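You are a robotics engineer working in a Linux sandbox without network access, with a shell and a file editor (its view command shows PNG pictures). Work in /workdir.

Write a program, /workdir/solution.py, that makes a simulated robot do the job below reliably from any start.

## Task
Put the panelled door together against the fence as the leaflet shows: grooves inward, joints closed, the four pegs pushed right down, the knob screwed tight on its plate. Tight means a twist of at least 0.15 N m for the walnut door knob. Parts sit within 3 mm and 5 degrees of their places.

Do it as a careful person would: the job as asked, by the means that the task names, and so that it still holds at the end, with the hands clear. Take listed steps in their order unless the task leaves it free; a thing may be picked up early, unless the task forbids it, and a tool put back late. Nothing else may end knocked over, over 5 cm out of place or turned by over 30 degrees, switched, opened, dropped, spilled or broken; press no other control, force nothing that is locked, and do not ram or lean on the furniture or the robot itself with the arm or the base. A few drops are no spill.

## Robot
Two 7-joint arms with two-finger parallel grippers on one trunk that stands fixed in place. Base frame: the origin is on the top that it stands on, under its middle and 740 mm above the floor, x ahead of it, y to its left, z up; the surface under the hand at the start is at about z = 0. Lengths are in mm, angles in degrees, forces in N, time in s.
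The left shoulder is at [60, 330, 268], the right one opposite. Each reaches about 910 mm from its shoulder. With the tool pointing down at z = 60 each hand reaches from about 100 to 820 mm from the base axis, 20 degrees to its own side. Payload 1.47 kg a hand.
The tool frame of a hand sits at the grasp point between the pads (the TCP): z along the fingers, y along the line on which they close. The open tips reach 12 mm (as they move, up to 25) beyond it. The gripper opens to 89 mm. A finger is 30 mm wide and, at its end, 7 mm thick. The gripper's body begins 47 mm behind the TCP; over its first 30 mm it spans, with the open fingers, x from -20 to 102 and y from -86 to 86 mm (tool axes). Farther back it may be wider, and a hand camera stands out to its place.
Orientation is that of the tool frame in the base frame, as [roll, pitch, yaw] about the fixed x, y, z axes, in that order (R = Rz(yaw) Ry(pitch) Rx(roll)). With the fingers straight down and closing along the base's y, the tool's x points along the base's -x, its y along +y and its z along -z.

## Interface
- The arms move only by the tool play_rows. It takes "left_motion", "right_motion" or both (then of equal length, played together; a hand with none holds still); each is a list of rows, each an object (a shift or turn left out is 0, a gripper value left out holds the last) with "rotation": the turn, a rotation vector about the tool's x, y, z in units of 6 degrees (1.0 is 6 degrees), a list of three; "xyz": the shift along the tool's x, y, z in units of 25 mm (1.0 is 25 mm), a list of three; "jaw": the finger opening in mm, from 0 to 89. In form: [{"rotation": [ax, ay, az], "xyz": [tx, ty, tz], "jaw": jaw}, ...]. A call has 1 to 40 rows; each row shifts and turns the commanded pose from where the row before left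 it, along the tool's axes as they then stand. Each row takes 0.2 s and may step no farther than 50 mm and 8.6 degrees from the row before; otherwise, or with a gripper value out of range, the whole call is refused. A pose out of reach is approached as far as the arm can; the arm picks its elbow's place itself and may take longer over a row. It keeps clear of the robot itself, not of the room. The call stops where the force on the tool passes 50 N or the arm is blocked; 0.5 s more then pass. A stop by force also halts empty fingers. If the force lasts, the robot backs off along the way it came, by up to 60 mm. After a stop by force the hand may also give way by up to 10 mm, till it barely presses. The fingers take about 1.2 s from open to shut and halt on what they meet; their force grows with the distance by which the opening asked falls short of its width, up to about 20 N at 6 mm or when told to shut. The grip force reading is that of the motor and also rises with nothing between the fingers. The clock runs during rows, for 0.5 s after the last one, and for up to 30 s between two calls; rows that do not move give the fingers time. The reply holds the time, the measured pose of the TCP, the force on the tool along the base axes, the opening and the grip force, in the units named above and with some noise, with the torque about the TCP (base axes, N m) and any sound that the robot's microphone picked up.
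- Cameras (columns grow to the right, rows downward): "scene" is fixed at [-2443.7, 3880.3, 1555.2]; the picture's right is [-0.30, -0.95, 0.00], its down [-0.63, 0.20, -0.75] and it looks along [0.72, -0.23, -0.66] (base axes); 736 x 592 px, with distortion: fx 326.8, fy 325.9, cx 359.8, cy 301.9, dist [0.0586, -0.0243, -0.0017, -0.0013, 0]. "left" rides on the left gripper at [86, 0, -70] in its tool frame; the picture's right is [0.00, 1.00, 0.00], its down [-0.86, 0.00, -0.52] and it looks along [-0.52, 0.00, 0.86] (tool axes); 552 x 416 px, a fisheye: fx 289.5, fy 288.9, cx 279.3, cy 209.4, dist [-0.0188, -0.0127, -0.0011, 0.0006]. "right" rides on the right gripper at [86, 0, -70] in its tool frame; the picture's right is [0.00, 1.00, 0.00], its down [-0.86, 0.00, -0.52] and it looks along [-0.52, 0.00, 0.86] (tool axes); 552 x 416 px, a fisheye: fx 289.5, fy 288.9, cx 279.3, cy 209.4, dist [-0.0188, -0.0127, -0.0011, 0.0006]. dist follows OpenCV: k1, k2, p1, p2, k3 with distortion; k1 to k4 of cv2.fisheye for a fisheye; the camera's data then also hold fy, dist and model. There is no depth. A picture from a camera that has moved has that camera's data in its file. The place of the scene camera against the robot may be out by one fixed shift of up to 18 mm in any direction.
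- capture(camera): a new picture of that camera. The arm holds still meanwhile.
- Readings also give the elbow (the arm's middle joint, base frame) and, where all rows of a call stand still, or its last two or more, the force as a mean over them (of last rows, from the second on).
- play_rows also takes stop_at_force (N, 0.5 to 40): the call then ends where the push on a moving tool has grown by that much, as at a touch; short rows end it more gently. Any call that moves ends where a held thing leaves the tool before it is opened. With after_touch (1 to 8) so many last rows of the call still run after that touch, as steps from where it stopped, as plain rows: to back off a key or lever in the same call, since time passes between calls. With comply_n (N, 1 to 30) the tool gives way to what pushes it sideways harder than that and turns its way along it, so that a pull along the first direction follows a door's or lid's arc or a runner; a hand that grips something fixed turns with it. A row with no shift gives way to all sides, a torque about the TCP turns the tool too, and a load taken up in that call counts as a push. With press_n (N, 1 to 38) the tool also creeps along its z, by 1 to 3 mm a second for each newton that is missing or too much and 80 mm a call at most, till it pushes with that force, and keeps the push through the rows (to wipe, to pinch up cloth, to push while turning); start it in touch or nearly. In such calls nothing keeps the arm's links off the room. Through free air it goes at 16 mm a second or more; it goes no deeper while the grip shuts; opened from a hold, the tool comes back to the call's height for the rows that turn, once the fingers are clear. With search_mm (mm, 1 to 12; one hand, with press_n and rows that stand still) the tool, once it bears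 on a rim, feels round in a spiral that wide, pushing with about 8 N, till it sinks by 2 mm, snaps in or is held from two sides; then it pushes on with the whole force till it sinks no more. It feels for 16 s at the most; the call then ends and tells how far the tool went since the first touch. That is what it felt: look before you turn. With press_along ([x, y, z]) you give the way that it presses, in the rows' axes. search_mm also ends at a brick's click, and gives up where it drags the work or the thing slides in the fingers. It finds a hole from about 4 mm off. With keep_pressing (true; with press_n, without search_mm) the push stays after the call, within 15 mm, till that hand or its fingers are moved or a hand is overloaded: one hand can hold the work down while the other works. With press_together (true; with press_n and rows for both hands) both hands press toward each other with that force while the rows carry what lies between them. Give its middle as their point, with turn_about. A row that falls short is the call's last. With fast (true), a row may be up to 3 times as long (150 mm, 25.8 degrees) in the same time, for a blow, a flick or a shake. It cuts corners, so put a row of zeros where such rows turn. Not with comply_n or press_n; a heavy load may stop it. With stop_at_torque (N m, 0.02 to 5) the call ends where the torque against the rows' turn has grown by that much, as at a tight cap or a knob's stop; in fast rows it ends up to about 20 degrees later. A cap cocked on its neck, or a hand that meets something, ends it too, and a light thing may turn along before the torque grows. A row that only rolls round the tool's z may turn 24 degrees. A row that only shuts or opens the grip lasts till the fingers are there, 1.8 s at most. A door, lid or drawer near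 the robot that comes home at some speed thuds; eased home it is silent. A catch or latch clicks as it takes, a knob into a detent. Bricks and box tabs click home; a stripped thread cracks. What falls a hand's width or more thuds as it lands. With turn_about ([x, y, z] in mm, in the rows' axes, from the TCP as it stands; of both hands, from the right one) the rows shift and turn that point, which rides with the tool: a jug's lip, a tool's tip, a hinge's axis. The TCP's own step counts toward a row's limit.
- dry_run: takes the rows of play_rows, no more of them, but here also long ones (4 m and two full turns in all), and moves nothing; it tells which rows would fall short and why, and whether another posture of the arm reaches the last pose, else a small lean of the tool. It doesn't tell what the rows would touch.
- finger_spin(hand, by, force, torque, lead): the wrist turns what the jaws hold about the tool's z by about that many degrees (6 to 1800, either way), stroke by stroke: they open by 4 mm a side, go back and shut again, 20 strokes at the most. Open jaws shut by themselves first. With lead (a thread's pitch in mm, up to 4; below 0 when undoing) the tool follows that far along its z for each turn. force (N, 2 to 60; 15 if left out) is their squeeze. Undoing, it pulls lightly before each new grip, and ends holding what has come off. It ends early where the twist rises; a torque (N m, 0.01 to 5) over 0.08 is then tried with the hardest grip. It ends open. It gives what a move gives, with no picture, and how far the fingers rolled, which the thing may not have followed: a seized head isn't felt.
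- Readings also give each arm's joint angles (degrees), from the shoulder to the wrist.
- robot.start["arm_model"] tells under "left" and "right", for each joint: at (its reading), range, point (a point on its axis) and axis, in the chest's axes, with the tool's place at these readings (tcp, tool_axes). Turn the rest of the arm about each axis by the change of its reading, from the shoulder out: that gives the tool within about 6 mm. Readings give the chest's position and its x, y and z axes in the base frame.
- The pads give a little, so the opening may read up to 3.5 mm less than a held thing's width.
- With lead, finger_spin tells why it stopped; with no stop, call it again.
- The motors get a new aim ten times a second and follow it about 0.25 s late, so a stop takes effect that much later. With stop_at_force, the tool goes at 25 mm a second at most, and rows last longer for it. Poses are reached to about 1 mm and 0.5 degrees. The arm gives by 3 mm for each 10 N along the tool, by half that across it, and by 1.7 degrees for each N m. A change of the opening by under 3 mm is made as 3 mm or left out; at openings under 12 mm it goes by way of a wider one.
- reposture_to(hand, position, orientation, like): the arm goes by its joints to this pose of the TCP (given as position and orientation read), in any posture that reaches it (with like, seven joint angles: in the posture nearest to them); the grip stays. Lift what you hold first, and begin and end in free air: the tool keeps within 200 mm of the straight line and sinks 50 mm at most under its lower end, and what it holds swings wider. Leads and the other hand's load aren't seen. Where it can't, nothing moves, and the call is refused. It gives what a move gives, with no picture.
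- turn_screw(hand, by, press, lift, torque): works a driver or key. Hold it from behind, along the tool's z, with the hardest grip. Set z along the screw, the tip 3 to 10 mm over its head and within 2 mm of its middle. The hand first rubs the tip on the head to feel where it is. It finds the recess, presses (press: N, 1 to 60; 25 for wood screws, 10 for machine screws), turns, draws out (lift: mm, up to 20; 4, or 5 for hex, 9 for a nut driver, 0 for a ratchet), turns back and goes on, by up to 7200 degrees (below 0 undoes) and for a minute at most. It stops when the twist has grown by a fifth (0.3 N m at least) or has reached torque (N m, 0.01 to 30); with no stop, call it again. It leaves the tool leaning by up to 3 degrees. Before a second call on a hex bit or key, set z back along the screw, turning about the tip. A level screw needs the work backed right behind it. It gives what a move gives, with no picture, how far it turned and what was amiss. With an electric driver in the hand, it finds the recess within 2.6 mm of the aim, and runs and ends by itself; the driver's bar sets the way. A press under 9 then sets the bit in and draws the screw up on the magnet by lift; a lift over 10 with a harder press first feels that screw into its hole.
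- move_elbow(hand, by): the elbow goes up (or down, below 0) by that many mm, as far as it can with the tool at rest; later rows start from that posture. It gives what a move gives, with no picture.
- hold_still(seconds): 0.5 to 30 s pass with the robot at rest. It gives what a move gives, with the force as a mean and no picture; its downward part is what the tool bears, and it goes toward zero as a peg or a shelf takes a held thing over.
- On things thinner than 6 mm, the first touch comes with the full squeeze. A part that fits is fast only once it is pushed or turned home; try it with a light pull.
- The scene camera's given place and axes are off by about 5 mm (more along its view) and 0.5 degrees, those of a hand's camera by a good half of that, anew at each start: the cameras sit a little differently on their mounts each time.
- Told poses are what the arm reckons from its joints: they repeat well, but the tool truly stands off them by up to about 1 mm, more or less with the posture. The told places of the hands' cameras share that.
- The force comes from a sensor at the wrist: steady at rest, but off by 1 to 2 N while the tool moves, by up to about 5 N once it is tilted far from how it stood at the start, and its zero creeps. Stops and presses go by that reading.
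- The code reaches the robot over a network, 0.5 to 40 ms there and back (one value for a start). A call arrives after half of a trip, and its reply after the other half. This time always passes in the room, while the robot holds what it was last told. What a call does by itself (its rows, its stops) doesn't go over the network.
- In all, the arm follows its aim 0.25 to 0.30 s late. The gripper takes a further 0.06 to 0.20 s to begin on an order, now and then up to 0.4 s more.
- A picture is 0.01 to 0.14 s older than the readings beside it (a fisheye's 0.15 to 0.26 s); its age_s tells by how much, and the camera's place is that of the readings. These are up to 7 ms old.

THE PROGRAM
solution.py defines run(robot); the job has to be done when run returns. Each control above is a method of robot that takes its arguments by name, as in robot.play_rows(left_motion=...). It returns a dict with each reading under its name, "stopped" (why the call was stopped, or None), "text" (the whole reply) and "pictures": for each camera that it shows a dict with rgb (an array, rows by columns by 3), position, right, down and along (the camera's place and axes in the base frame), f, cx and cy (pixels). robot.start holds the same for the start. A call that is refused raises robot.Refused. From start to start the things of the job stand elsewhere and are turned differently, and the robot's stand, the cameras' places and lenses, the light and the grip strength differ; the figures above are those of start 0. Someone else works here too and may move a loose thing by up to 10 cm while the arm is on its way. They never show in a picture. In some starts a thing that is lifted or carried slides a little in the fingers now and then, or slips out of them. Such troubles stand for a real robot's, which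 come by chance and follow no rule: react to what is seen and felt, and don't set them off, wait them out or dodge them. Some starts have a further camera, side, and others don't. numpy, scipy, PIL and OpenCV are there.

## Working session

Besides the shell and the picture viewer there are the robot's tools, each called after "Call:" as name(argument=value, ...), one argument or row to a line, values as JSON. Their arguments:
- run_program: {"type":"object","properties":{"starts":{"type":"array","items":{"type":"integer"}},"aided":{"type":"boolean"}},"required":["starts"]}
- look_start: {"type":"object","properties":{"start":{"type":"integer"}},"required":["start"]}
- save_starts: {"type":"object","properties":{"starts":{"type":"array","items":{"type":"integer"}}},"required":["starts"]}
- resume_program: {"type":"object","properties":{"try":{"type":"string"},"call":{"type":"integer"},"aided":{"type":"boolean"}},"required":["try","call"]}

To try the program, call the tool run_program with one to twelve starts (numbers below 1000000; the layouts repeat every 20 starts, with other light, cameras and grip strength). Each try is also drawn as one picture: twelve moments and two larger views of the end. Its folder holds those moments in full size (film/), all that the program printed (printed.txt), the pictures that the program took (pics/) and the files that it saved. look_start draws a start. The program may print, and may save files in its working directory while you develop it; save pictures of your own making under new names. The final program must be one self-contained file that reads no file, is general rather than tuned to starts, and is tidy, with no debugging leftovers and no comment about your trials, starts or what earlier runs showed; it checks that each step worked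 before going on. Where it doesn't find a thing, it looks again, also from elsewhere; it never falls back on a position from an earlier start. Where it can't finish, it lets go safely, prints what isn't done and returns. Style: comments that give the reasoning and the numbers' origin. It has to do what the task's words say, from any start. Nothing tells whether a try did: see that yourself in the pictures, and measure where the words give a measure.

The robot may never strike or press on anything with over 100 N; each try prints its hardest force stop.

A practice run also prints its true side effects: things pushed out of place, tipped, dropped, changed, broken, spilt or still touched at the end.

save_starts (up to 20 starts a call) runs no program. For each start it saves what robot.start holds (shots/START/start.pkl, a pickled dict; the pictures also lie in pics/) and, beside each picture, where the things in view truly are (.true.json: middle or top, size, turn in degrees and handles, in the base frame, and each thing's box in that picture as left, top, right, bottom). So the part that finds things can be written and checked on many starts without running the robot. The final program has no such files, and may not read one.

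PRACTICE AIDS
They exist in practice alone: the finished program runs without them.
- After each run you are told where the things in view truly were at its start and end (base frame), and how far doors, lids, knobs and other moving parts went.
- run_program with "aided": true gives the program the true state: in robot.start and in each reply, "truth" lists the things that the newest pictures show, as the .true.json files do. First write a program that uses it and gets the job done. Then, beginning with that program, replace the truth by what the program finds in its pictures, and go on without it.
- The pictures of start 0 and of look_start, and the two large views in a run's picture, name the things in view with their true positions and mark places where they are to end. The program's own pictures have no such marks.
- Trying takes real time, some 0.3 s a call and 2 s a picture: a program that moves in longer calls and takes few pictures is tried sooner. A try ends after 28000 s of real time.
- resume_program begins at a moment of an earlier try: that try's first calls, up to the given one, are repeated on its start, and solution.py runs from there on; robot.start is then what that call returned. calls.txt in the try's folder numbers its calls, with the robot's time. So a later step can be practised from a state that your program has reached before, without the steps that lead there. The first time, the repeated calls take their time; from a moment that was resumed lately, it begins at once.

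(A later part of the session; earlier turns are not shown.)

```bash
cd /workdir; ls; ls runs | tail -15; cat src/f_handling.py
```

```text
dev
pics
plot_layouts.py
runs
shots
solution.py
src
start0
v
053_start164
053_start166
053_start168
053_start172
053_start177
054_start180
054_start181
054_start182
054_start183
054_start184
054_start185
054_start186
054_start187
054_start188
054_start189
# --------------------------------------------------------------------------
# Handling: picking up, laying down, dragging and pushing
# --------------------------------------------------------------------------

# How a kind is held: the width between the pads, the height of the fingertips over
# its foot, and how far off its middle it may be taken without tipping in the fingers.
Hold = namedtuple("Hold", "width tips offsets")
HOLDS = {"hinge stile": Hold(36, 3, (0, 25, -25, 50, -50)), "knob stile": Hold(36, 3, (0, 25, -25, 50, -50)),
         "end rail": Hold(36, 3, (0, 18, -18, 35, -35)), "narrow rail": Hold(26, 3, (0, 18, -18, 35, -35)),
         "panel": Hold(55, 2.5, (0, 18, -18, 35, -35)), "knob": Hold(28, 10, (0,)),
         "plate": Hold(26, 0.7, (0,)), "plate (tipped)": Hold(26, 1.5, (0,)), "peg": Hold(8, 24, (0,)),
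         "peg (lying)": Hold(8, 1.5, (0, 10, -10, 20, -20)), "peg (crosswise)": Hold(38, 1.5, range(-14, 15, 2)),
         "knob (lying)": Hold(28, 5, (7,)), "knob (upturned)": Hold(28, 2, (0,))}
# A fallen thing is taken at `offset` with a `lean`, turned by `angle`, and stood with its point
# `foot` on the table. The hand may lean 55 degrees one way and 35 the other before its
# wrist or its camera comes down. A lying knob rests on its two rims, 69 degrees from upright.
Righting = namedtuple("Righting", "offset lean angle foot result")
RIGHTING = {"peg (lying)": Righting(1, 55, 90, (-19, 0, 4), "peg"),
            "knob (lying)": Righting(1.5, 40, 69, (-11, 0, 8.5), "knob"),
            "knob (upturned)": Righting(-11, 55, 90, (-14, 0, 8), "knob (lying)")}
# The hand is `offset` along the thing, turned by `turn` against it, and leans by `lean`
# about the line on which it closes.
Grip = namedtuple("Grip", "arm offset turn lean", defaults=[0])
CLEARANCE = 10.0  # the fingers come down this much wider than the thing
LIFT = 32.0  # over the highest loose thing, the knob stile's stud


def grip_pose(thing, grip, hold=None):
    hold = hold or HOLDS[thing.kind]
    flat = compose(thing.pose, [grip.offset, 0, grip.turn])
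    return grip.arm.unwound(tips_at(flat, thing.z + hold.tips, hold.width, (0, grip.lean)))


def hovering(pose, opening):
    return raised(pose, max(HOVER + tip_depth(opening) - pose[2], 25))


class Handling(Bench):
    def serves(self, grip, thing, room):
        pose, width = grip_pose(thing, grip), HOLDS[thing.kind].width
        return (self.promising(grip.arm, pose) and grip.arm.reaches(hovering(pose, width))
                and room.passes(hand_points(width + CLEARANCE), [pose]))

    def grips(self, thing, room, leans=(0,)):
        turns = range(0, 360, 30 if thing.round else 180)
        choices = itertools.product(self.arms, HOLDS[thing.kind].offsets, turns, leans)
        return [grip for grip in itertools.starmap(Grip, choices) if self.serves(grip, thing, room)]

    def spots(self, thing, room, near, keep_off, yaws=(0, 180, 90, 270, 45, 135, 225, 315)):
        """Free places for the thing, the least way from the poses `near` first."""
        places = lattice(np.arange(-330, 61, 30), np.arange(-570, 571, 30), [0])
        places = [compose(self.fence, place) for place in places]
        places = [place for place in places if all(apart(place, arm.shoulder) > 280 for arm in self.arms)]
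        places.sort(key=lambda place: sum(apart(place, pose) for pose in near))
        for place, yaw in itertools.product(places, yaws):
            spot = thing.at(place + [0, 0, yaw])
            if room.takes(spot) and not (keep_off and keep_off.heights(spot.to_base(spot.underside), 12).any()):
                yield spot

    def plan(self, thing, goals, keep_off=None):
        """The next move toward one of the goals: (grip, where to), or None if no grip is
        to be had. Without goals, any place will do that is off the area `keep_off`."""
        for margin, spacing in ((5, 22), (1, 22), (1, 12)):
            room = self.room(margin, thing)
            # The knob is too tall for its foot to be dragged; near a shoulder a leaning hand takes it.
            leans = (0, 12, -12, 24, -24) if thing.kind == "knob" else (0,)
            here = self.grips(thing, room, leans)
            there = {goal: self.grips(goal, room) for goal in goals}
            direct = [(grip, goal) for grip in here for goal in goals if grip in there[goal]]
            if direct:
                return min(direct, key=lambda way: self.effort(thing, *way))
            onward = {grip for grips in there.values() for grip in grips}
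            if here and (onward or not goals) and (margin == 1 or not goals):
                near = [thing.pose] + [goal.pose for goal in goals[:1]]
                for spot in self.spots(thing, self.room(spacing, thing), near, keep_off):
                    grips = self.grips(spot, room, leans)
                    common = [grip for grip in here if grip in grips]
                    if common and (not goals or onward.intersection(grips)):
                        return min(((grip, spot) for grip in common), key=lambda way: self.effort(thing, *way))
        return None

    def effort(self, thing, grip, goal):
        """Prefers a grip at the middle, the arm already at work, and little turning."""
        rolls = [abs(grip.arm.roll(grip_pose(each, grip))) for each in (thing, goal)]
        turning = abs(grip_pose(thing, grip)[3] - grip_pose(goal, grip)[3])
        change = grip.arm is not self.working
        return 4 * abs(grip.offset) + 4 * abs(grip.lean) + 60 * change + 0.5 * max(rolls) + 0.3 * turning

    def fetch(self, thing, goals, keep_off=None):
        """Gets the thing into a hand that can take it to one of the goals, by way of the
        table where one grip does not serve for both ends. Returns (grip, goal)."""
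        for _ in range(5):
            way = self.plan(thing, goals, keep_off)
            if way is None:
                self.drag(thing)
                continue
            grip, goal = self.take(thing, way[0]), way[1]
            if goal in goals or not goals:
                return grip, goal
            self.lay(thing, grip, goal)
        raise Retry(f"cannot get hold of the {thing.kind}")

    def bring(self, thing, goals, keep_off=None):
        self.lay(thing, *self.fetch(thing, goals, keep_off))

    def seize(self, thing, grip, hold=None, wider=CLEARANCE):
        """Comes down round the thing from above it and shuts."""
        arm, hold = grip.arm, hold or HOLDS[thing.kind]
        pose = grip_pose(thing, grip, hold)
        above = hovering(pose, hold.width)
        if np.abs(above - arm.pose).max() > 4 or arm.jaw != hold.width + wider:
            self.travel(arm, above, hold.width + wider)
        if arm.move(raised(pose, 25), pose, step=5, touch=8):
            raise Retry(f"the fingers came down on something at the {thing.kind}")
        arm.set_jaw(0)
        self.check_hold(arm, thing, hold)
        # The pads centre the thing and turn it with them; only its lengthwise place is its own.
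        along = relative(arm.measured()[[0, 1, 3]], thing.pose)[0]
        missed = along - relative(pose[[0, 1, 3]], thing.pose)[0]
        thing.pose, self.held = compose(arm.pose[[0, 1, 3]], [along, 0, -grip.turn]), thing
        return grip if thing.round else grip._replace(offset=grip.offset - missed * math.cos(math.radians(grip.turn)))

    def check_hold(self, arm, thing, hold=None):
        width = (hold or HOLDS[thing.kind]).width
        if not width - 4.5 < arm.read("opening") < width + 2:  # the pads give by up to 3.5 mm
            raise Retry(f"the {thing.kind} is not in the fingers")

    def take(self, thing, grip):
        arm, hold = grip.arm, HOLDS[thing.kind]
        self.travel(arm, hovering(grip_pose(thing, grip), hold.width), hold.width + CLEARANCE)
        self.locate(arm, thing)
        grip = self.carrying = self.seize(thing, grip)
        self.follow(arm, [raised(arm.pose, LIFT)], step=16)
        self.check_hold(arm, thing)
        return grip

    def lay(self, thing, grip, goal):
        arm, pose = grip.arm, grip_pose(goal, grip)
        self.travel(arm, raised(pose, LIFT))
        self.check_hold(arm, thing)
        self.follow(arm, [raised(pose, -0.3)], step=5, touch=10)
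        if arm.measured()[2] > pose[2] + 10:
            raise Retry(f"something is in the way of the {thing.kind}")
        thing.z = goal.z
        self.release(arm)
        self.locate(arm, thing)

    def release(self, arm, wider=CLEARANCE):
        """Opens a little and goes straight up."""
        self.held = self.carrying = None
        opening = arm.set_jaw(min(arm.read("opening") + 1.5 + wider, OPEN))
        self.follow(arm, [hovering(arm.pose, opening)], step=25, rest=2)

    def let_go(self):
        """Leaves the working hand empty and over the table. What it carries is laid on the
        nearest free spot, or else lowered till it touches: it is never dropped."""
        arm, thing, grip = self.working, self.held, self.carrying
        if grip and arm.set_jaw(0) > 3:
            with contextlib.suppress(Retry):
                self.check_hold(arm, thing)
                room = self.room(1, thing)
                for spot in self.spots(thing, self.room(22, thing), [thing.pose], Thing("site", self.fence)):
                    if self.serves(grip, spot, room):
                        return self.lay(thing, grip, spot)
            with contextlib.suppress(Retry):
                if self.held and arm.set_jaw(0) > 3:
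                    self.follow(arm, [raised(arm.pose, -thing.z)], step=4, touch=5)
        if self.held and thing.z > 1:
            self.loose.remove(thing)  # where it has got to remains to be seen
        if self.held or arm.pose[2] < HOVER + tip_depth(0) - 5:
            self.release(arm, 6)

    @staticmethod
    def pressing(arm, flat, z, roll):
        """The pose that puts the tips of the shut fingers on a point, leaning them toward
        the shoulder as far as the reach demands; None if 35 degrees are not enough."""
        bearing = arm.bearing(flat)
        for lean in range(0, 36, 5):
            pose = hand_pose([*flat[:2], bearing + 180 - roll], z, lean * turn_z(roll - 180)[:2, 1])
            tips = lattice([-15, 15], [-7, 7], [tip_depth(0)]) @ hand_axes(pose).T
            pose[:3] -= tips[tips[:, 2] < tips[:, 2].min() + 0.1].mean(0)
            if arm.reaches(pose, -6) and arm.reaches(raised(pose, LIFT), -6):
                return pose
        return None

    def drag(self, thing):
        """Draws a thing that cannot be gripped where it lies (too near a shoulder or a
        neighbour) into the open, with the shut fingers pressing on its top."""
        tight, wide, points = self.room(0, thing), self.room(6, thing), hand_points(0)
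        top = thing.z + max(solid.high[2] for solid in thing.solids[:2])
        spot = compose(thing.pose, [22 * (thing.kind == "knob stile"), 0, 0])  # beside the stud
        for length, heading in itertools.product(range(20, 200, 15), range(0, 360, 15)):
            shift = turn_z(heading)[:, 0] * length
            if not all(tight.takes(thing.at(thing.pose + shift * s)) for s in spaced(8 / length, 1, 5 / length)):
                continue
            if not all(self.grips(thing.at(thing.pose + shift * s), wide) for s in (1, 1 - 10 / length)):
                continue
            for arm, roll in itertools.product(sorted(self.arms, key=lambda a: apart(a.shoulder, spot)), (90, -90, 0)):
                start = self.pressing(arm, spot, top, roll)
                if start is None:
                    continue
                # The hand takes its lean on the way in from where it can still stand upright.
                out = compose([*arm.shoulder[:2], arm.bearing(start)], [max(apart(start, arm.shoulder), 250), 0, 0])
                upright = hand_pose([*out[:2], start[3]], HOVER + tip_depth(0))
                path = between([start, start + [*shift, 0, 0, 0]])
                if all(map(arm.reaches, path)) and tight.passes(points, [upright, *path]):
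                    return self.drag_along(arm, thing, upright, start, shift)
        raise Retry(f"the {thing.kind} is hemmed in")

    def drag_along(self, arm, thing, upright, start, shift):
        above, before = raised(start, LIFT), thing.pose.copy()
        self.travel(arm, upright, 0)
        self.follow(arm, [above], rest=2)
        if thing.kind == thing.part:
            self.measure(arm, thing)
            start = start + [*(thing.pose - before)[:2], 0, 0, 0, 0]
        # 2.5 mm past the touch, the arm's give makes about 8 N.
        if arm.move(raised(start, -2.5), step=4, touch=20):
            raise Retry(f"the fingers came down on something at the {thing.kind}")
        arm.move(arm.pose + [*shift, 0, 0, 0], step=8, touch=20)
        thing.pose[:2] += (arm.pose - start)[:2]
        self.follow(arm, [raised(arm.pose, LIFT), upright], rest=2)
        self.locate(arm, thing)

    def sweep(self, board):
        """Pushes a board off what it has fallen on, by the clearest way into the open. The fingers
        pass 2 mm over the flat boards, so they lose touch with it as soon as it lies flat too."""
        wide, tight, ways = self.room(10, board), self.room(3, board), []
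        lengths, outline = np.arange(30, 300, 10), board.to_base(board.underside)
        for side in (90, 270, 0, 180):
            shifted = outline + lengths[:, None, None] * turn_z(board.pose[2] + side)[:, 0]
            blocked = np.minimum(wide.heights[cells_at(shifted)] / THICK, 10).mean(1)
            costs = np.cumsum(10 + 50 * blocked) + 3000 * blocked + (side % 180 == 0)  # above all, a free end
            ways += [(cost, side, length) for cost, length in zip(costs, lengths)]
        for (_, side, length), arm, turn in itertools.product(sorted(ways), self.by_turn(), (0, 180)):
            # The fingers' edges push, wide apart on a side. They come down 20 mm short, as its place is rough.
            spread, back = (60, board.underside[:, 1].max()) if side % 180 else (8, board.underside[:, 0].max())
            start, end = (arm.unwound(hand_pose(compose(board.pose + [0, 0, side], [s - back - 15, 0, turn]),
                                                THICK + 2 + tip_depth(spread))) for s in (-20, length))
            if (all(self.promising(arm, raised(pose, by)) for pose in (start, end) for by in (0, 45))
                    and tight.passes(hand_points(spread), between([start, end]))):
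                self.travel(arm, hovering(start, spread), spread)
                if not arm.move(start, step=5, touch=6):
                    arm.move(end, step=5, touch=10)
                return self.follow(arm, [raised(arm.pose, 45)], rest=2)
        raise Retry(f"no hand can push the {board.kind} down")

    def righting_places(self, thing, way):
        """An arm, a spot to take the thing from and one to stand it on. Both are in line with the arm, and
        the thing points away from it: then the wrist alone does the turning. Nearer than 425 mm, the
        wrist would come up against the arm's base as it leans back."""
        wide, room = self.room(30, thing), self.room(5, thing)
        points = np.vstack([hand_points(HOLDS[thing.kind].width + CLEARANCE), WRIST])
        for spot in self.spots(thing, wide, [thing.pose], Thing("site", self.fence), yaws=[0]):
            for arm, nearer in itertools.product(self.by_turn(), (0, 50, 100, 150)):
                spot.pose[2] = arm.bearing(spot.pose) + 180
                stand = thing.at(compose(spot.pose, [nearer, 0, 0]))
                poses = [grip_pose(at, Grip(arm, way.offset, 0, lean))
                         for at, lean in ((spot, 0), (spot, way.lean), (stand, way.lean - way.angle))]
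                if (apart(spot.pose, arm.shoulder) > 425 and wide.takes(stand)
                        and all(self.promising(arm, pose) for pose in poses) and room.passes(points, poses)):
                    return arm, spot, stand
        raise Retry(f"no room to stand the {thing.part} up")

    def stand_up(self, thing):
        if thing.kind == "peg (lying)" and not self.grips(thing, self.room(1, thing)):
            thing.become("peg (crosswise)", 90)  # along a wall, it can only be taken by its ends
            self.bring(thing, [], Thing("site", self.fence))
            thing.become("peg (lying)", -90)
        way, hold = RIGHTING[thing.kind], HOLDS[thing.kind]._replace(tips=0.4)
        arm, spot, stand = self.righting_places(thing, way)
        self.bring(thing, [spot])
        if abs(wrap(thing.pose[2] - spot.pose[2])) > 20:
            raise Retry(f"the {thing.part} has rolled")
        grip = Grip(arm, way.offset, 0, way.lean)
        self.travel(arm, hovering(grip_pose(thing, grip._replace(lean=0), hold), hold.width), hold.width + CLEARANCE)
        self.follow(arm, [hovering(grip_pose(thing, grip, hold), hold.width)], rest=2)
        self.seize(thing, grip, hold)
        foot = (thing.to_base(way.foot) - arm.pose[:3]) @ hand_axes(arm.pose)
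        end = arm.pose - [0, 0, 0, 0, 0, way.angle]
        end[:3] = stand.origin - hand_axes(end) @ foot
        self.follow(arm, [raised(arm.pose, 45), raised(end, 30), raised(end, 10)], step=16, rest=2)
        self.check_hold(arm, thing)
        self.follow(arm, [raised(end, -3)], step=1.2, touch=3)
        self.release(arm)
        thing.pose, thing.z = stand.pose, 0.0
        thing.become(way.result)
        self.follow(arm, [hand_pose(arm.pose[[0, 1, 3]], 100)], rest=2)

    def upright_ones(self, kind):
        """The loose things of a kind that stand. Fallen ones are stood up first: at once
        if they can be gripped, otherwise when their neighbours have gone."""
        for thing in self.loose_ones(kind):
            while thing.kind != kind and (self.grips(thing, self.room(1, thing))
                                          or all(other.kind != kind for other in self.loose)):
                self.stand_up(thing)
        return [thing for thing in self.loose if thing.kind == kind]

    def push(self, contact, distance, force, spread):
        """Pushes from the point `contact` ([x, y, heading]) on for `distance` mm, or till the force
        is reached, and returns how far it got. The edges of the fingers, `spread` apart, are upright
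        and keep the thing square; where there is no room for that, the back of a finger does it."""
        for turn, opening, depth in ((180, spread, 15), (0, spread, 15), (90, 0, 9), (270, 0, 9)):
            start, end = (hand_pose(compose(contact, [s - depth, 0, turn]), 3 + tip_depth(opening))
                          for s in (-5, distance))
            for arm in self.by_turn():
                start, end = arm.unwound(start), arm.unwound(end)
                if arm.reaches(start) and arm.reaches(end) and self.clear_of_tall(opening, end):
                    self.travel(arm, hovering(start, opening), opening)
                    if arm.move(start, step=5, touch=8):
                        raise Retry("the fingers came down on something")
                    arm.move(end, step=1.5, touch=force, rest=2)
                    short = relative(contact, end)[0] - relative(contact, arm.measured())[0]
                    self.follow(arm, [start, hovering(start, opening)], step=25, rest=2)
                    return distance - short
        raise Retry("no hand can push there")

    def clear_of_tall(self, opening, pose):
        leaflet = [thing for thing in self.things if thing.kind == "leaflet"]
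        return Room(self.clutter, leaflet, 2).passes(hand_points(opening), [pose])
```

```bash
cd /workdir; cat runs/054_start189/printed.txt; cut -c1-150 runs/054_start189/calls.txt | tail -150; cat dev/m6.py dev/m5.py dev/show.py
```

```text
Looking again: cannot get hold of the end rail.
Looking again: cannot get hold of the end rail.
Looking again: cannot get hold of the end rail.
Looking again: cannot get hold of the end rail.
Looking again: cannot get hold of the end rail.
Looking again: cannot get hold of the end rail.
Looking again: cannot get hold of the end rail.
Looking again: cannot get hold of the end rail.
Stopped: too much went wrong. Not done: end rail, knob stile, peg, peg, peg, peg, plate, knob.
533 932.1 s play_rows
534 932.1 s capture
535 936.0 s play_rows
536 936.0 s capture
537 941.9 s play_rows
538 943.0 s play_rows
539 943.1 s capture
540 945.5 s play_rows
541 946.9 s play_rows
542 948.5 s play_rows
543 948.5 s capture
544 950.6 s play_rows
545 951.8 s play_rows
546 951.8 s capture
547 954.2 s play_rows
548 955.6 s play_rows
549 957.2 s play_rows
550 957.3 s capture
551 959.2 s play_rows
552 960.4 s play_rows
553 960.4 s capture
554 962.9 s play_rows
555 964.3 s play_rows
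556 965.9 s play_rows
557 965.9 s capture
558 967.9 s play_rows
559 969.1 s play_rows
560 969.1 s capture
561 971.6 s play_rows
562 973.0 s play_rows
563 974.6 s play_rows
564 974.6 s capture
565 976.5 s play_rows
566 977.7 s play_rows
567 977.8 s capture
568 980.2 s play_rows
569 981.6 s play_rows
570 983.2 s play_rows
571 983.2 s capture
572 987.6 s play_rows
573 989.6 s play_rows
574 992.0 s play_rows
575 992.0 s capture
576 994.6 s play_rows
577 996.4 s play_rows
578 996.4 s capture
579 1000.0 s play_rows
580 1000.1 s capture
581 1002.2 s play_rows
582 1004.0 s play_rows
583 1004.1 s capture
584 1007.1 s play_rows
585 1007.2 s capture
586 1009.8 s play_rows
587 1012.2 s play_rows
588 1012.2 s capture
589 1016.0 s play_rows
590 1016.1 s capture
591 1021.7 s play_rows
592 1022.9 s play_rows
593 1022.9 s capture
594 1025.4 s play_rows
595 1026.8 s play_rows
596 1028.4 s play_rows
597 1028.4 s capture
598 1030.4 s play_rows
599 1031.6 s play_rows
600 1031.6 s capture
601 1034.0 s play_rows
602 1035.5 s play_rows
603 1037.0 s play_rows
604 1037.1 s capture
605 1039.1 s play_rows
606 1040.2 s play_rows
607 1040.3 s capture
608 1042.7 s play_rows
609 1044.1 s play_rows
610 1045.7 s play_rows
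611 1045.8 s capture
612 1047.7 s play_rows
613 1048.9 s play_rows
614 1048.9 s capture
615 1051.4 s play_rows
616 1052.8 s play_rows
617 1054.4 s play_rows
618 1054.4 s capture
619 1056.4 s play_rows
620 1057.6 s play_rows
621 1057.6 s capture
622 1060.0 s play_rows
623 1061.4 s play_rows
624 1063.0 s play_rows
625 1063.1 s capture
626 1067.3 s play_rows
627 1068.4 s move_elbow
628 1070.4 s play_rows
629 1072.8 s play_rows
630 1072.8 s capture
631 1074.7 s play_rows
632 1076.5 s play_rows
633 1076.6 s capture
634 1079.4 s play_rows
635 1079.4 s capture
636 1081.6 s play_rows
637 1083.4 s play_rows
638 1083.5 s capture
639 1086.5 s play_rows
640 1086.5 s capture
641 1089.1 s play_rows
642 1091.5 s play_rows
643 1091.6 s capture
644 1095.4 s play_rows
645 1095.4 s capture
646 1101.4 s play_rows
647 1102.6 s play_rows
648 1102.6 s capture
649 1105.0 s play_rows
650 1106.4 s play_rows
651 1108.0 s play_rows
652 1108.1 s capture
653 1110.0 s play_rows
654 1111.2 s play_rows
655 1111.2 s capture
656 1113.7 s play_rows
657 1115.1 s play_rows
658 1116.7 s play_rows
659 1116.7 s capture
660 1118.7 s play_rows
661 1119.9 s play_rows
662 1119.9 s capture
663 1122.4 s play_rows
664 1123.8 s play_rows
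665 1125.4 s play_rows
666 1125.4 s capture
667 1127.3 s play_rows
668 1128.5 s play_rows
669 1128.6 s capture
670 1131.0 s play_rows
671 1132.4 s play_rows
672 1134.0 s play_rows
673 1134.0 s capture
674 1136.0 s play_rows
675 1137.2 s play_rows
676 1137.3 s capture
677 1139.7 s play_rows
678 1141.1 s play_rows
679 1142.7 s play_rows
680 1142.7 s capture
681 1147.0 s play_rows
682 1148.0 s move_elbow

def run(robot):
    import traceback
    spy=Spy(robot); t0=time.time()
    dev_trace(Door,spy,['fit','bring','take','lay','seize','drag','measure','slide','push','survey','find_groove','inspect','peg','plate','knob','square_up','thread','enter','glide','let_go','identify','press_top','screw','sweep','stand_up','look_down','find_fallen'])
    ex=Door.examine
    def examined(self,*a):
        r=ex(self,*a)
        if len(self.built)>8: spy.log('  SQ',self.working.side,'fence',self.fence,*[relative(self.fence,self.built[n].pose)-PLACES[n][1] for n in (0,1,7,8)])
        return r
    Door.examine=examined
    pt=Door.press_top
    def pressed(self,t,f):
        r=pt(self,t,f); spy.log('  EXCESS',t.kind,round(r,1)); return r
    Door.press_top=pressed
    step=Door.step
    def logged(self):
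        step(self); dev_state(self,len(self.built))
    Door.step=logged
    clear=Door.clear_hand
    def cleared(self):
        e=sys.exc_info()[1]; spy.log('RETRY',e,'>'.join(x.name for x in traceback.extract_tb(e.__traceback__) if x.name not in('g','logged'))); print('  at call',spy.n,'step',len(self.built)); clear(self); dev_state(self,f'r{spy.n}')
    Door.clear_hand=cleared
    job=dev_load(Door,spy,STATE) if STATE else Door(spy)
    if STATE:
        first=[1]; survey=job.survey
        job.survey=lambda:(first.pop() and None) if first and not RESURVEY else survey()
        job.calibrate=lambda v:None; job.get_up=lambda:None
    globals()['Door']=lambda r:job
    try: real_run(spy)
    except Exception: print(traceback.format_exc()[-700:])
    spy.save(); print('real',round(time.time()-t0))

def run(robot):
    import traceback
    spy=Spy(robot); t0=time.time()
    dev_trace(Door,spy,['fit','bring','take','lay','seize','drag','measure','slide','push','survey','find_groove','inspect','peg','plate','knob','square_up','thread','enter','glide','let_go','identify','press_top','screw','sweep','stand_up','look_down','find_fallen'])
    step=Door.step
    def logged(self):
        step(self); dev_state(self,len(self.built))
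    Door.step=logged
    clear=Door.clear_hand
    def cleared(self):
        e=sys.exc_info()[1]; spy.log('RETRY',e,'>'.join(x.name for x in traceback.extract_tb(e.__traceback__) if x.name not in('g','logged'))); print('  at call',spy.n,'step',len(self.built)); clear(self); dev_state(self,f'r{spy.n}')
    Door.clear_hand=cleared
    job=dev_load(Door,spy,STATE) if STATE else Door(spy)
    if STATE:
        first=[1]; survey=job.survey
        job.survey=lambda:(first.pop() and None) if first and not RESURVEY else survey()
        job.calibrate=lambda v:None; job.get_up=lambda:None
    for a in job.arms: a.camera_error[:]=0
    views=job.overview(np.zeros(3)); low=[t for t in job.things if t.kind not in('leaflet','peg','plate')]
    refine(views,low,job.things,SURVEY_REACHES,[a.camera_error for a in job.arms])
    Door.calibrate(job,Survey(views)); print([a.camera_error.round(2) for a in job.arms],job.fence)
    globals()['Door']=lambda r:job
    try: real_run(spy)
    except Exception: print(traceback.format_exc()[-700:])
    spy.save(); print('real',round(time.time()-t0))

RESURVEY=True
# show.py run state pic... : draws matches of the state's things on pictures
exec(open('/workdir/dev/offline.py').read())
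def state(run,name):
    d=pickle.load(open(f'{run}/state_{name}.pkl','rb'))
    E={a['side']:a['camera_error'] for a in d['arms']}
    return d,E,{k:Thing(*t) for k,t in d['fixed'].items()},[Thing(*t) for t in d['built']],[Thing(*t) for t in d['loose']]
def overlay(v,free,things,sc=2,reach=3):
    im=cv2.resize(v.picture['rgb'],None,fx=sc,fy=sc,interpolation=cv2.INTER_CUBIC)
    for t in free:
        m=match_rims(v,t,things,reach)
        for p,r in zip(v.project(t.to_base(m.points)),misfits(m)):
            cv2.circle(im,tuple(np.round((p+.5)*sc-.5).astype(int).tolist()),1,(0,255,0) if abs(r)<1.2 else (255,0,0),-1)
    return im
def save(ims,cols=2,scale=1,name='a'):
    ims=list(ims)
    while len(ims)%cols: ims.append(ims[0]*0)
    im=np.vstack([np.hstack(ims[i:i+cols]) for i in range(0,len(ims),cols)])
    cv2.imwrite(f'/workdir/v/{name}.png',cv2.resize(im,None,fx=scale,fy=scale,interpolation=cv2.INTER_AREA)[...,::-1])
class Dummy:
    def __init__(s): s.n=0; s.start={'right_position':0}; s.Refused=KeyError
    def log(s,*a): print(*a)
def job_of(run,name):
    d=pickle.load(open(f'{run}/state_{name}.pkl','rb')); job=Door.__new__(Door); job.robot=Dummy(); arms=[]
    for a in d.pop('arms'):
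        arm=Arm.__new__(Arm); arm.__dict__.update(a); arm.robot=job.robot; arm.reading={f'{arm.side}_opening':arm.jaw}; arms.append(arm)
    job.failed=[]; job.carrying=None; job.table=d['clutter']==0; job.__dict__.update(d); job.arms=job.right,job.left=tuple(arms); job.held=None
    job.working={'right':arms[0],'left':arms[1],None:None}[d['working']]
    job.fixed={k:Thing(*t) for k,t in d['fixed'].items()}; job.built=[Thing(*t) for t in d['built']]; job.loose=[Thing(*t) for t in d['loose']]
    return job
def rect(v,frame,z,xr,yr,s=.15,grid=5):
    g=np.stack(np.meshgrid(np.arange(*xr,s),np.arange(*yr,s),indexing='ij'),-1)[::-1,::-1]
    P=Thing('fence',frame).to_base(np.dstack([g,np.full(g.shape[:2],z)]))
    im=cv2.remap(v.picture['rgb'],v.project(P).astype(np.float32),None,cv2.INTER_CUBIC).copy()
    if grid:
      for x in range(int(np.ceil(xr[0]/grid))*grid,int(xr[1]),grid):
        for y in range(int(np.ceil(yr[0]/grid))*grid,int(yr[1]),grid):
            cv2.circle(im,(int(round((g[0,0,1]-y)/s)),int(round((g[0,0,0]-x)/s))),1,(255,0,0) if x%10 or y%10 else (255,255,0),-1)
    return im
def by_call(V,n): return [v for v in V if v.picture['n']==n][0]
def truth(v,word=''):
    return [(t['name'][:12],t['centre'],t['yaw'],t['tilt']) for t in v.picture['truth'] or [] if word in t['name']]
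def run_views(run,name):
    d,E,fixed,built,loose=state(run,name); return load_views(run,E)[0],fixed,built,loose
```

```bash
cd /workdir; cat src/e_bench.py; cat dev/where.py; ls runs/054_start189; ls runs/054_start189/pics | wc -l
```

```text
# --------------------------------------------------------------------------
# The bench: what is known of the table, and how to look at it and get about on it
# --------------------------------------------------------------------------

HOVER = 50.0  # fingertips this high clear all parts, the pegs in their block (42) included
OVERVIEW_Z, PARKED_Z = 320.0, 430.0  # both over the leaflet
# Viewpoints [x, y, yaw] in the fence's axes that between them see every corner.
OVERVIEW = {"right": [(-50, -440, 190), (-30, -440, 280), (-50, 0, 180), (-120, -140, 100)],
            "left": [(-50, 290, 180), (-20, 340, 70)]}
PARTS = {"hinge stile": 1, "knob stile": 1, "end rail": 2, "narrow rail": 2, "panel": 3,
         "peg": 4, "plate": 1, "knob": 1}
SURVEY_REACHES = (6, 4, 3, 2)  # pixels; an outline gives a pose to about 3 mm and 2 degrees
FORMS = {"peg": ["peg (lying)", "peg"], "knob": ["knob (lying)", "knob"]}  # as they show from above


class Bench:
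    def __init__(self, robot):
        self.robot = robot
        self.arms = self.right, self.left = Arm(robot, "right"), Arm(robot, "left")
        self.fixed, self.built, self.loose = {}, [], []
        self.clutter = self.table = self.working = None
        self.held = self.carrying = None  # the thing in the fingers, and the grip once it is lifted
        self.calibrated = False
        self.failed = []  # (arm, pose) where something went wrong

    @property
    def things(self):
        return [*self.fixed.values(), *self.built, *self.loose]

    @property
    def fence(self):
        return self.fixed["fence"].pose

    def loose_ones(self, kind):
        return [thing for thing in self.loose if thing.part == kind]

    def room(self, margin, without=None):
        return Room(self.clutter, [thing for thing in self.things if thing is not without], margin)

    # ---- getting about

    @staticmethod
    def station(arm, outward, z):
        """A pose 340 mm from the shoulder, turned by `outward` degrees to the arm's own side."""
        bearing = outward * np.sign(arm.shoulder[1])
        return arm.unwound(hand_pose(compose([*arm.shoulder[:2], bearing], [340, 0, 180]), z))

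    def fly(self, arm, pose, jaw=None):
        """A straight move above everything on the table."""
        if arm.move(pose, jaw=jaw, rest=2):
            raise Retry("the arm was stopped in the air")

    def rise(self, arm):
        if arm.pose[2] < OVERVIEW_Z - 5:
            self.travel(arm, self.station(arm, -15, OVERVIEW_Z))

    def park(self, arm):
        self.rise(arm)
        self.fly(arm, self.station(arm, 15, PARKED_Z))

    def get_up(self):
        for arm in self.arms:
            self.fly(arm, raised(arm.pose, OVERVIEW_Z - arm.pose[2]))
        self.park(self.left)

    def use(self, arm):
        """One arm works at a time; the other waits high up on its own side."""
        if self.working is not arm:
            if self.working:
                self.park(self.working)
            self.working = arm

    def by_turn(self):
        """Both arms, the one at work first."""
        return sorted(self.arms, key=lambda arm: arm is not self.working)

    def routes(self, arm, goal):
        """Ways to the goal, the low and short ones first: a thing that slips should not fall far."""
        start, shoulder = arm.pose, arm.shoulder[:2]
        levels = [(raised(start, z - start[2]), raised(goal, z - goal[2]))
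                  for z in min(start[2], goal[2]) + np.array([0, 20, 65, 150, 270])]
        for a, b in levels:
            yield [a, b, goal]
            for radius in (380, 310, 480):
                # Draw in (or out) along the line from the shoulder, swing round there, and go on.
                c, d = (np.array([*(shoulder + radius * unit(p[:2] - shoulder)), *p[2:]]) for p in (a, b))
                middle = (c + d) / 2
                middle[:2] = shoulder + radius * unit(middle[:2] - shoulder)
                yield from ([a, middle, b, goal], [a, c, middle, d, b, goal])
        # Round the leaflet, by any point at which the hand can turn, and rise or sink.
        points = sorted(lattice(np.arange(200, 601, 80), np.arange(-560, 561, 80)),
                        key=lambda point: apart(point, start) + apart(point, goal))
        for (a, b), point in itertools.product([(start, goal), *levels[1:3]], points[:50]):
            yield [a, np.array([*point, *a[2:]]), np.array([*point, *b[2:]]), b, goal]

    def travel(self, arm, goal, jaw=None):
        """Takes the hand, and what it holds, to the goal clear of everything."""
        self.use(arm)
        if arm.pose[2] > OVERVIEW_Z + 5:
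            self.fly(arm, self.station(arm, -15, OVERVIEW_Z))
        arm.goal = goal = arm.unwound(goal)
        points = hand_points(arm.read("opening") if jaw is None else jaw)
        if self.held:
            points = np.vstack([points, (self.held.to_base(self.held.underside) - arm.pose[:3]) @ hand_axes(arm.pose)])
        slack = next((s for s in (7, 15, 30) if arm.reaches(arm.pose, s)), 60)  # a stop may have left it past the edge
        # A small correction may have left the hand just inside a margin: at need, two steps go unchecked.
        for margin, first in ((6, 0), (0, 0), (0, 2)):
            room = self.room(margin, self.held)
            for route in self.routes(arm, goal) if room.passes(points, [goal]) else ():
                path = between(route)  # the first leg is upright, so only its end can meet anything
                if all(arm.reaches(pose, slack) for pose in path[::2]) and room.passes(points, path[first:]):
                    return self.follow(arm, route, jaw=jaw, rest=2)
        raise Retry("no clear way for the hand")

    def follow(self, arm, route, **options):
        """Moves, and keeps account of where the held thing goes."""
        before = arm.pose
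        stopped = arm.move(*route, **options)
        if self.held:
            self.held.pose = compose(arm.pose[[0, 1, 3]], relative(before[[0, 1, 3]], self.held.pose))
            self.held.z += arm.pose[2] - before[2]
        if stopped and "left the tool" in stopped:
            raise Slip(f"the {self.held.kind} has slipped out" if self.held else stopped)
        if stopped and not options.get("touch"):
            raise Retry(f"the move was stopped: {stopped}")
        return stopped

    def promising(self, arm, pose):
        """Whether the arm reaches the pose, and has not run into trouble there before."""
        return arm.reaches(pose) and not any(
            arm is hand and np.abs(pose - failed)[[0, 1, 3]].max() < 8 for hand, failed in self.failed)

    def reachable(self, poses, opening, arms, without=None):
        """The (arm, pose) pairs, of these poses, at which a hand can be and has room."""
        room, points = self.room(3, without), hand_points(opening)
        for arm, pose in itertools.product(arms, poses):
            if self.promising(arm, arm.unwound(pose)) and room.passes(points, [pose]):
                yield arm, arm.unwound(pose)

    # ---- looking

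    def survey(self):
        """Finds all things anew, from more places for as long as one is missing."""
        views, earlier, missing = [], self.loose, ["fence"]
        for attempt, shift in enumerate(([0, 0, 0], [-50, 60, -40], [-30, -50, 40])):
            views += self.overview(np.array(shift))
            if "fence" not in self.fixed:
                continue
            survey = Survey(views)
            self.identify(survey)
            if self.calibrated:
                if attempt:
                    self.find_askew(survey, earlier)
                self.find_fallen(survey)
            missing = ([kind for kind in PARTS if self.lacking(kind) > 0]
                       + [kind for kind in ("peg block", "plate stand") if kind not in self.fixed])
            if not missing:
                return survey
        raise GiveUp("cannot find: " + ", ".join(missing))

    def overview(self, shift):
        def view_from(arm, flat):
            self.use(arm)
            self.rise(arm)
            pose = hand_pose(flat, OVERVIEW_Z)
            roll = arm.roll(pose)
            pose[3] += roll - np.clip(roll, 5 - ROLL_RANGE, ROLL_RANGE - 5)
            self.fly(arm, pose, OPEN)
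            return arm.look()

        # The first view, of the middle of the table, shows the fence; the others go by it.
        views = [view_from(self.right, shift + [400, -170, 180])]
        if "fence" not in self.fixed:
            self.fixed.update((t.kind, t) for t in Survey(views).find("fence", 1, [], range(-12, 13, 2)))
        if "fence" in self.fixed:
            for arm in self.arms:
                views += [view_from(arm, compose(self.fence, shift + flat)) for flat in OVERVIEW[arm.side]]
        return views

    def lacking(self, kind):
        return PARTS[kind] - [thing.part for thing in self.built + self.loose].count(kind)

    def confirmed(self, views, things, least=0.6):
        return fitted(views, things, [*self.things, *things], SURVEY_REACHES, least)

    def identify(self, survey):
        """Brings the list of things up to date, as far as they lie the right way up."""
        # What was known is looked for at its last place first: there it may touch its neighbours.
        shifted = [n for n, part in enumerate(self.built) if part.is_board and survey.misses(part)]
        views, kept = survey.views, min(shifted, default=len(self.built))
        earlier, self.built, self.loose = self.loose + self.built[kept:], self.built[:kept], []
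        self.loose = self.confirmed(views, [t for t in earlier if t.part not in ("peg", "plate") and t.z != ASKEW])

        # Large outlines first, because the smaller ones would also fit into them.
        if "leaflet" not in self.fixed:
            self.fixed.update((t.kind, t) for t in survey.find_leaflet(self.fixed["fence"]))
        found = survey.find("hinge stile", self.lacking("hinge stile") + self.lacking("knob stile"), self.things)
        for kind in ("end rail", "narrow rail", "panel"):
            found += survey.find(kind, self.lacking(kind), self.things + found)
        for kind in ("peg block", "plate stand"):
            if kind not in self.fixed:
                self.fixed.update((kind, t) for t in survey.find(kind, 1, self.things + found, range(-45, 45, 3)))
        if self.calibrated:
            found = self.confirmed(views, found, least=0.76)  # one that lies aslant scores up to 0.7
        else:
            found += survey.find("knob", self.lacking("knob"), self.things + found)
            anchors = [thing for thing in self.fixed.values() if thing.kind != "leaflet"]
            found = fitted(views, found, self.things + found, SURVEY_REACHES,
                           anchors=anchors, cameras=[arm.camera_error for arm in self.arms])
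        for thing in found:
            thing = self.tell_stile(views, thing) if thing.kind == "hinge stile" else thing
            # A tongue in its groove overlaps by 4.5 mm; what overlaps by more lies on top.
            on_another = self.calibrated and np.mean(height_map(self.things, 0)[cells_at(thing.core(7))] > 0) > 0.03
            if self.lacking(thing.kind) and not on_another:
                self.loose.append(thing)

        plates = [thing for thing in earlier if thing.kind == "plate"]
        if "plate stand" in self.fixed:
            plates.append(Thing("plate", self.fixed["plate stand"].pose, 10.0))
        for plate in plates:
            # The empty stand has rims much like the plate's, but scores 0 for brass, against 0.9.
            if self.lacking("plate") and self.looks_like(views, "brass", plate, lattice([-6, 6], [-6, 6], [4.5])) > 0.5:
                self.loose += self.confirmed(views, [plate])
        pegs = [thing for thing in earlier if thing.kind == "peg"]
        if "peg block" in self.fixed:
            pegs += [Thing("peg", compose(self.fixed["peg block"].pose, [*seat, 0]), 4.0) for seat in PEG_SEATS]
        for peg in pegs:
            known = any(thing.kind == "peg" and apart(thing.pose, peg.pose) < 8 for thing in self.things)
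            if self.lacking("peg") and not known and self.shows_peg(views, peg):
                self.loose.append(peg)
        self.clutter = survey.clutter(self.things)

    def find_askew(self, survey, earlier):
        """Looks for boards that have fallen on something. What they cover is hard to make
        out, and is taken to be where it was unless the table shows there."""
        kinds = [kind for kind in PARTS if Thing(kind, [0, 0, 0]).is_board]
        for thing in earlier:
            if (thing.is_board and thing.z != ASKEW and self.lacking(thing.kind) and sum(map(self.lacking, kinds)) > 1
                    and not survey.misses(thing) and all(apart(thing.pose, t.pose) > 25 for t in self.things)):
                self.loose.append(thing)
        for kind in kinds:
            self.loose += itertools.islice(survey.strays([kind], self.things, self.table), self.lacking(kind))
        self.clutter = survey.clutter(self.things)

    def find_fallen(self, survey):
        """Looks closely at the twelve likeliest places for each small thing that is missing."""
        for kind in ("plate", "knob", "peg"):
            strays = itertools.islice(survey.strays(FORMS.get(kind, [kind]), self.things, self.table), 12)
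            while self.lacking(kind) and (stray := next(strays, None)):
                if kind not in FORMS:
                    self.loose += self.confirmed(survey.views, [stray])
                elif found := self.look_down(stray, FORMS[kind]):
                    if found.kind != "peg" or self.shows_peg(survey.views, found):
                        self.loose.append(found)
        if self.lacking("plate"):
            # It may lean on something or stand on its rim. Nothing else that large is brass but the hinges.
            no_hinge = height_map([thing for thing in self.things if thing.kind == "hinge stile"], 8) == 0
            self.loose += itertools.islice(survey.strays(["plate (tipped)"], self.things, self.table * no_hinge), 1)
        self.clutter = survey.clutter(self.things)

    def look_down(self, thing, forms):
        """Makes out a small thing, and which way up it is, with a camera straight
        above it. Returns it in one of the `forms`, or None."""
        yaws = sorted(range(0, 360, 30), key=lambda yaw: abs(wrap(yaw - self.working.pose[3])))
        poses = [hand_pose(compose([*thing.pose[:2], yaw], [CAMERA_MOUNT[0], 0, 0]), z)
                 for z in (150, OVERVIEW_Z) for yaw in yaws]
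        ways = sorted(self.reachable(poses, OPEN, self.by_turn()), key=lambda way: way[1][2])
        if not ways:
            return None
        arm, pose = ways[0]
        self.travel(arm, pose)
        view, near = arm.look(), np.linalg.norm(GRID - thing.pose[:2], axis=-1) < 25
        found = next(Survey([view]).strays(forms, [t for t in self.things if t is not thing], near), None)
        if found and found.kind == "knob" and self.shows_thread(view, found):
            found.become("knob (upturned)")
        return found

    @staticmethod
    def shows_thread(view, knob):
        """The hole in the knob's foot is half as bright as the wood round it."""
        middle, around = (view.colours(knob.to_base(lattice(spaced(-r, r, 1), spaced(-r, r, 1), [27])))[:, 0]
                          for r in (3, 7))
        return np.percentile(middle, 15) < 0.75 * np.median(around)

    def looks_like(self, views, stuff, thing, points):
        """How much points on a thing look like that stuff, over all views that show them."""
        values = np.array([view.likeness(STUFF[stuff], thing.to_base(points)) for view in views])
        return float(np.nansum(values) / max(np.isfinite(values).sum(), 1))

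    @staticmethod
    def shows_peg(views, peg):
        """A standing peg is brown, and darker (red under 80) than the wood behind it (over 130)."""
        colours = np.vstack([view.colours(peg.to_base(lattice([0], [0], spaced(24, 36, 2)))) for view in views])
        red, _, blue = colours[np.isfinite(colours[:, 0])].T
        return np.sum((red < 105) & (red > blue)) >= 0.5 * len(red)

    def tell_stile(self, views, stile):
        """The peg holes lie toward the groove, and the hinges on the far side of the hinge stile.
        Bare cherry scores over 0.8, and hinges under 0.3."""
        holes = np.array([(x, y + 1, THICK) for x, y in PEG_HOLES])
        if self.looks_like(views, "cherry", stile, holes) > self.looks_like(views, "cherry", stile, holes * [1, -1, 1]):
            stile.pose[2] += 180
        hinges = lattice([-80, -70, -60, 60, 70, 80], [-12.5], [THICK])
        return Thing("knob stile", stile.pose) if self.looks_like(views, "cherry", stile, hinges) > 0.55 else stile

    def calibrate(self, survey):
        """Notes where there is table ahead of the shoulders. Close views with the
        hand turned three ways then tell a camera's shift from its tilt."""
        low, views = [thing for thing in self.things if thing.kind != "leaflet"], list(survey.views)
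        table = (survey.see_through(0) > 0.5) | (height_map(low, 14) > 0)
        self.table = cv2.erode(np.uint8(table & (GRID[..., 0] > self.right.shoulder[0])), blob(6))
        for arm, anchor in ((self.left, self.fixed["peg block"].pose - [35, 0, 0]),
                            (self.right, compose(self.fence, [-110, 0, 0]))):
            for roll in (-110, 0, 110):
                pose = hand_pose([*anchor[:2], arm.bearing(anchor) + 180 - roll], 130)
                for _, pose in self.reachable([pose], OPEN, [arm]):
                    self.travel(arm, pose)
                    views.append(arm.look())
        free = [thing for thing in low if thing.kind not in ("peg", "plate")]
        refine(views, free, self.things, (4, 3, 2), [arm.camera_error for arm in self.arms])
        self.calibrated = True

    def measure(self, arm, thing, others=()):
        """Takes a picture and corrects the thing's pose, and the others' if they show.
        If the thing is not made out, seeks its rims farther off, then from higher up."""
        scene = self.things if thing in self.things else [*self.things, thing]
        for higher in (0, 30):
            if higher:
                self.follow(arm, [raised(arm.pose, higher)], rest=2)
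            view, sought = arm.look(), [thing, *others]
            for reaches in ((7, 4, 3), (24, 12, 6, 3, 3)):
                seen = fitted([view], sought, scene, reaches)
                sought = [each for each in sought if each not in seen]
            if thing not in sought:
                return view
        raise Retry(f"the {thing.kind} is not where it was")

    def locate(self, arm, thing):
        """Measures a thing that is about to be taken or has been laid down, even a fallen one."""
        if thing.kind == thing.part:
            self.measure(arm, thing)
            return
        found = self.look_down(thing, [thing.kind])  # it has no sharp rims
        if not found:
            raise Retry(f"the {thing.part} is not where it was")
        thing.pose[:2] = found.pose[:2]
        if not thing.round:
            thing.pose[2] += wrap(found.pose[2] - thing.pose[2], 360 if thing.part == "knob" else 180)


# where.py run [from to]: list pictures with camera position
import sys,glob,json,os
run=sys.argv[1]; lo,hi=(int(sys.argv[2]),int(sys.argv[3])) if len(sys.argv)>2 else (0,99999)
fs=sorted(glob.glob(run+'/pics/*.json'),key=lambda f:int(os.path.basename(f).split('_')[0]))
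print('; '.join(f"{os.path.basename(f)[:-5]} {[round(v) for v in json.load(open(f))['position']]}" for f in fs if lo<=int(os.path.basename(f).split('_')[0])<=hi))
calls.txt
film
film.png
pics
printed.txt
solution.py
362
```

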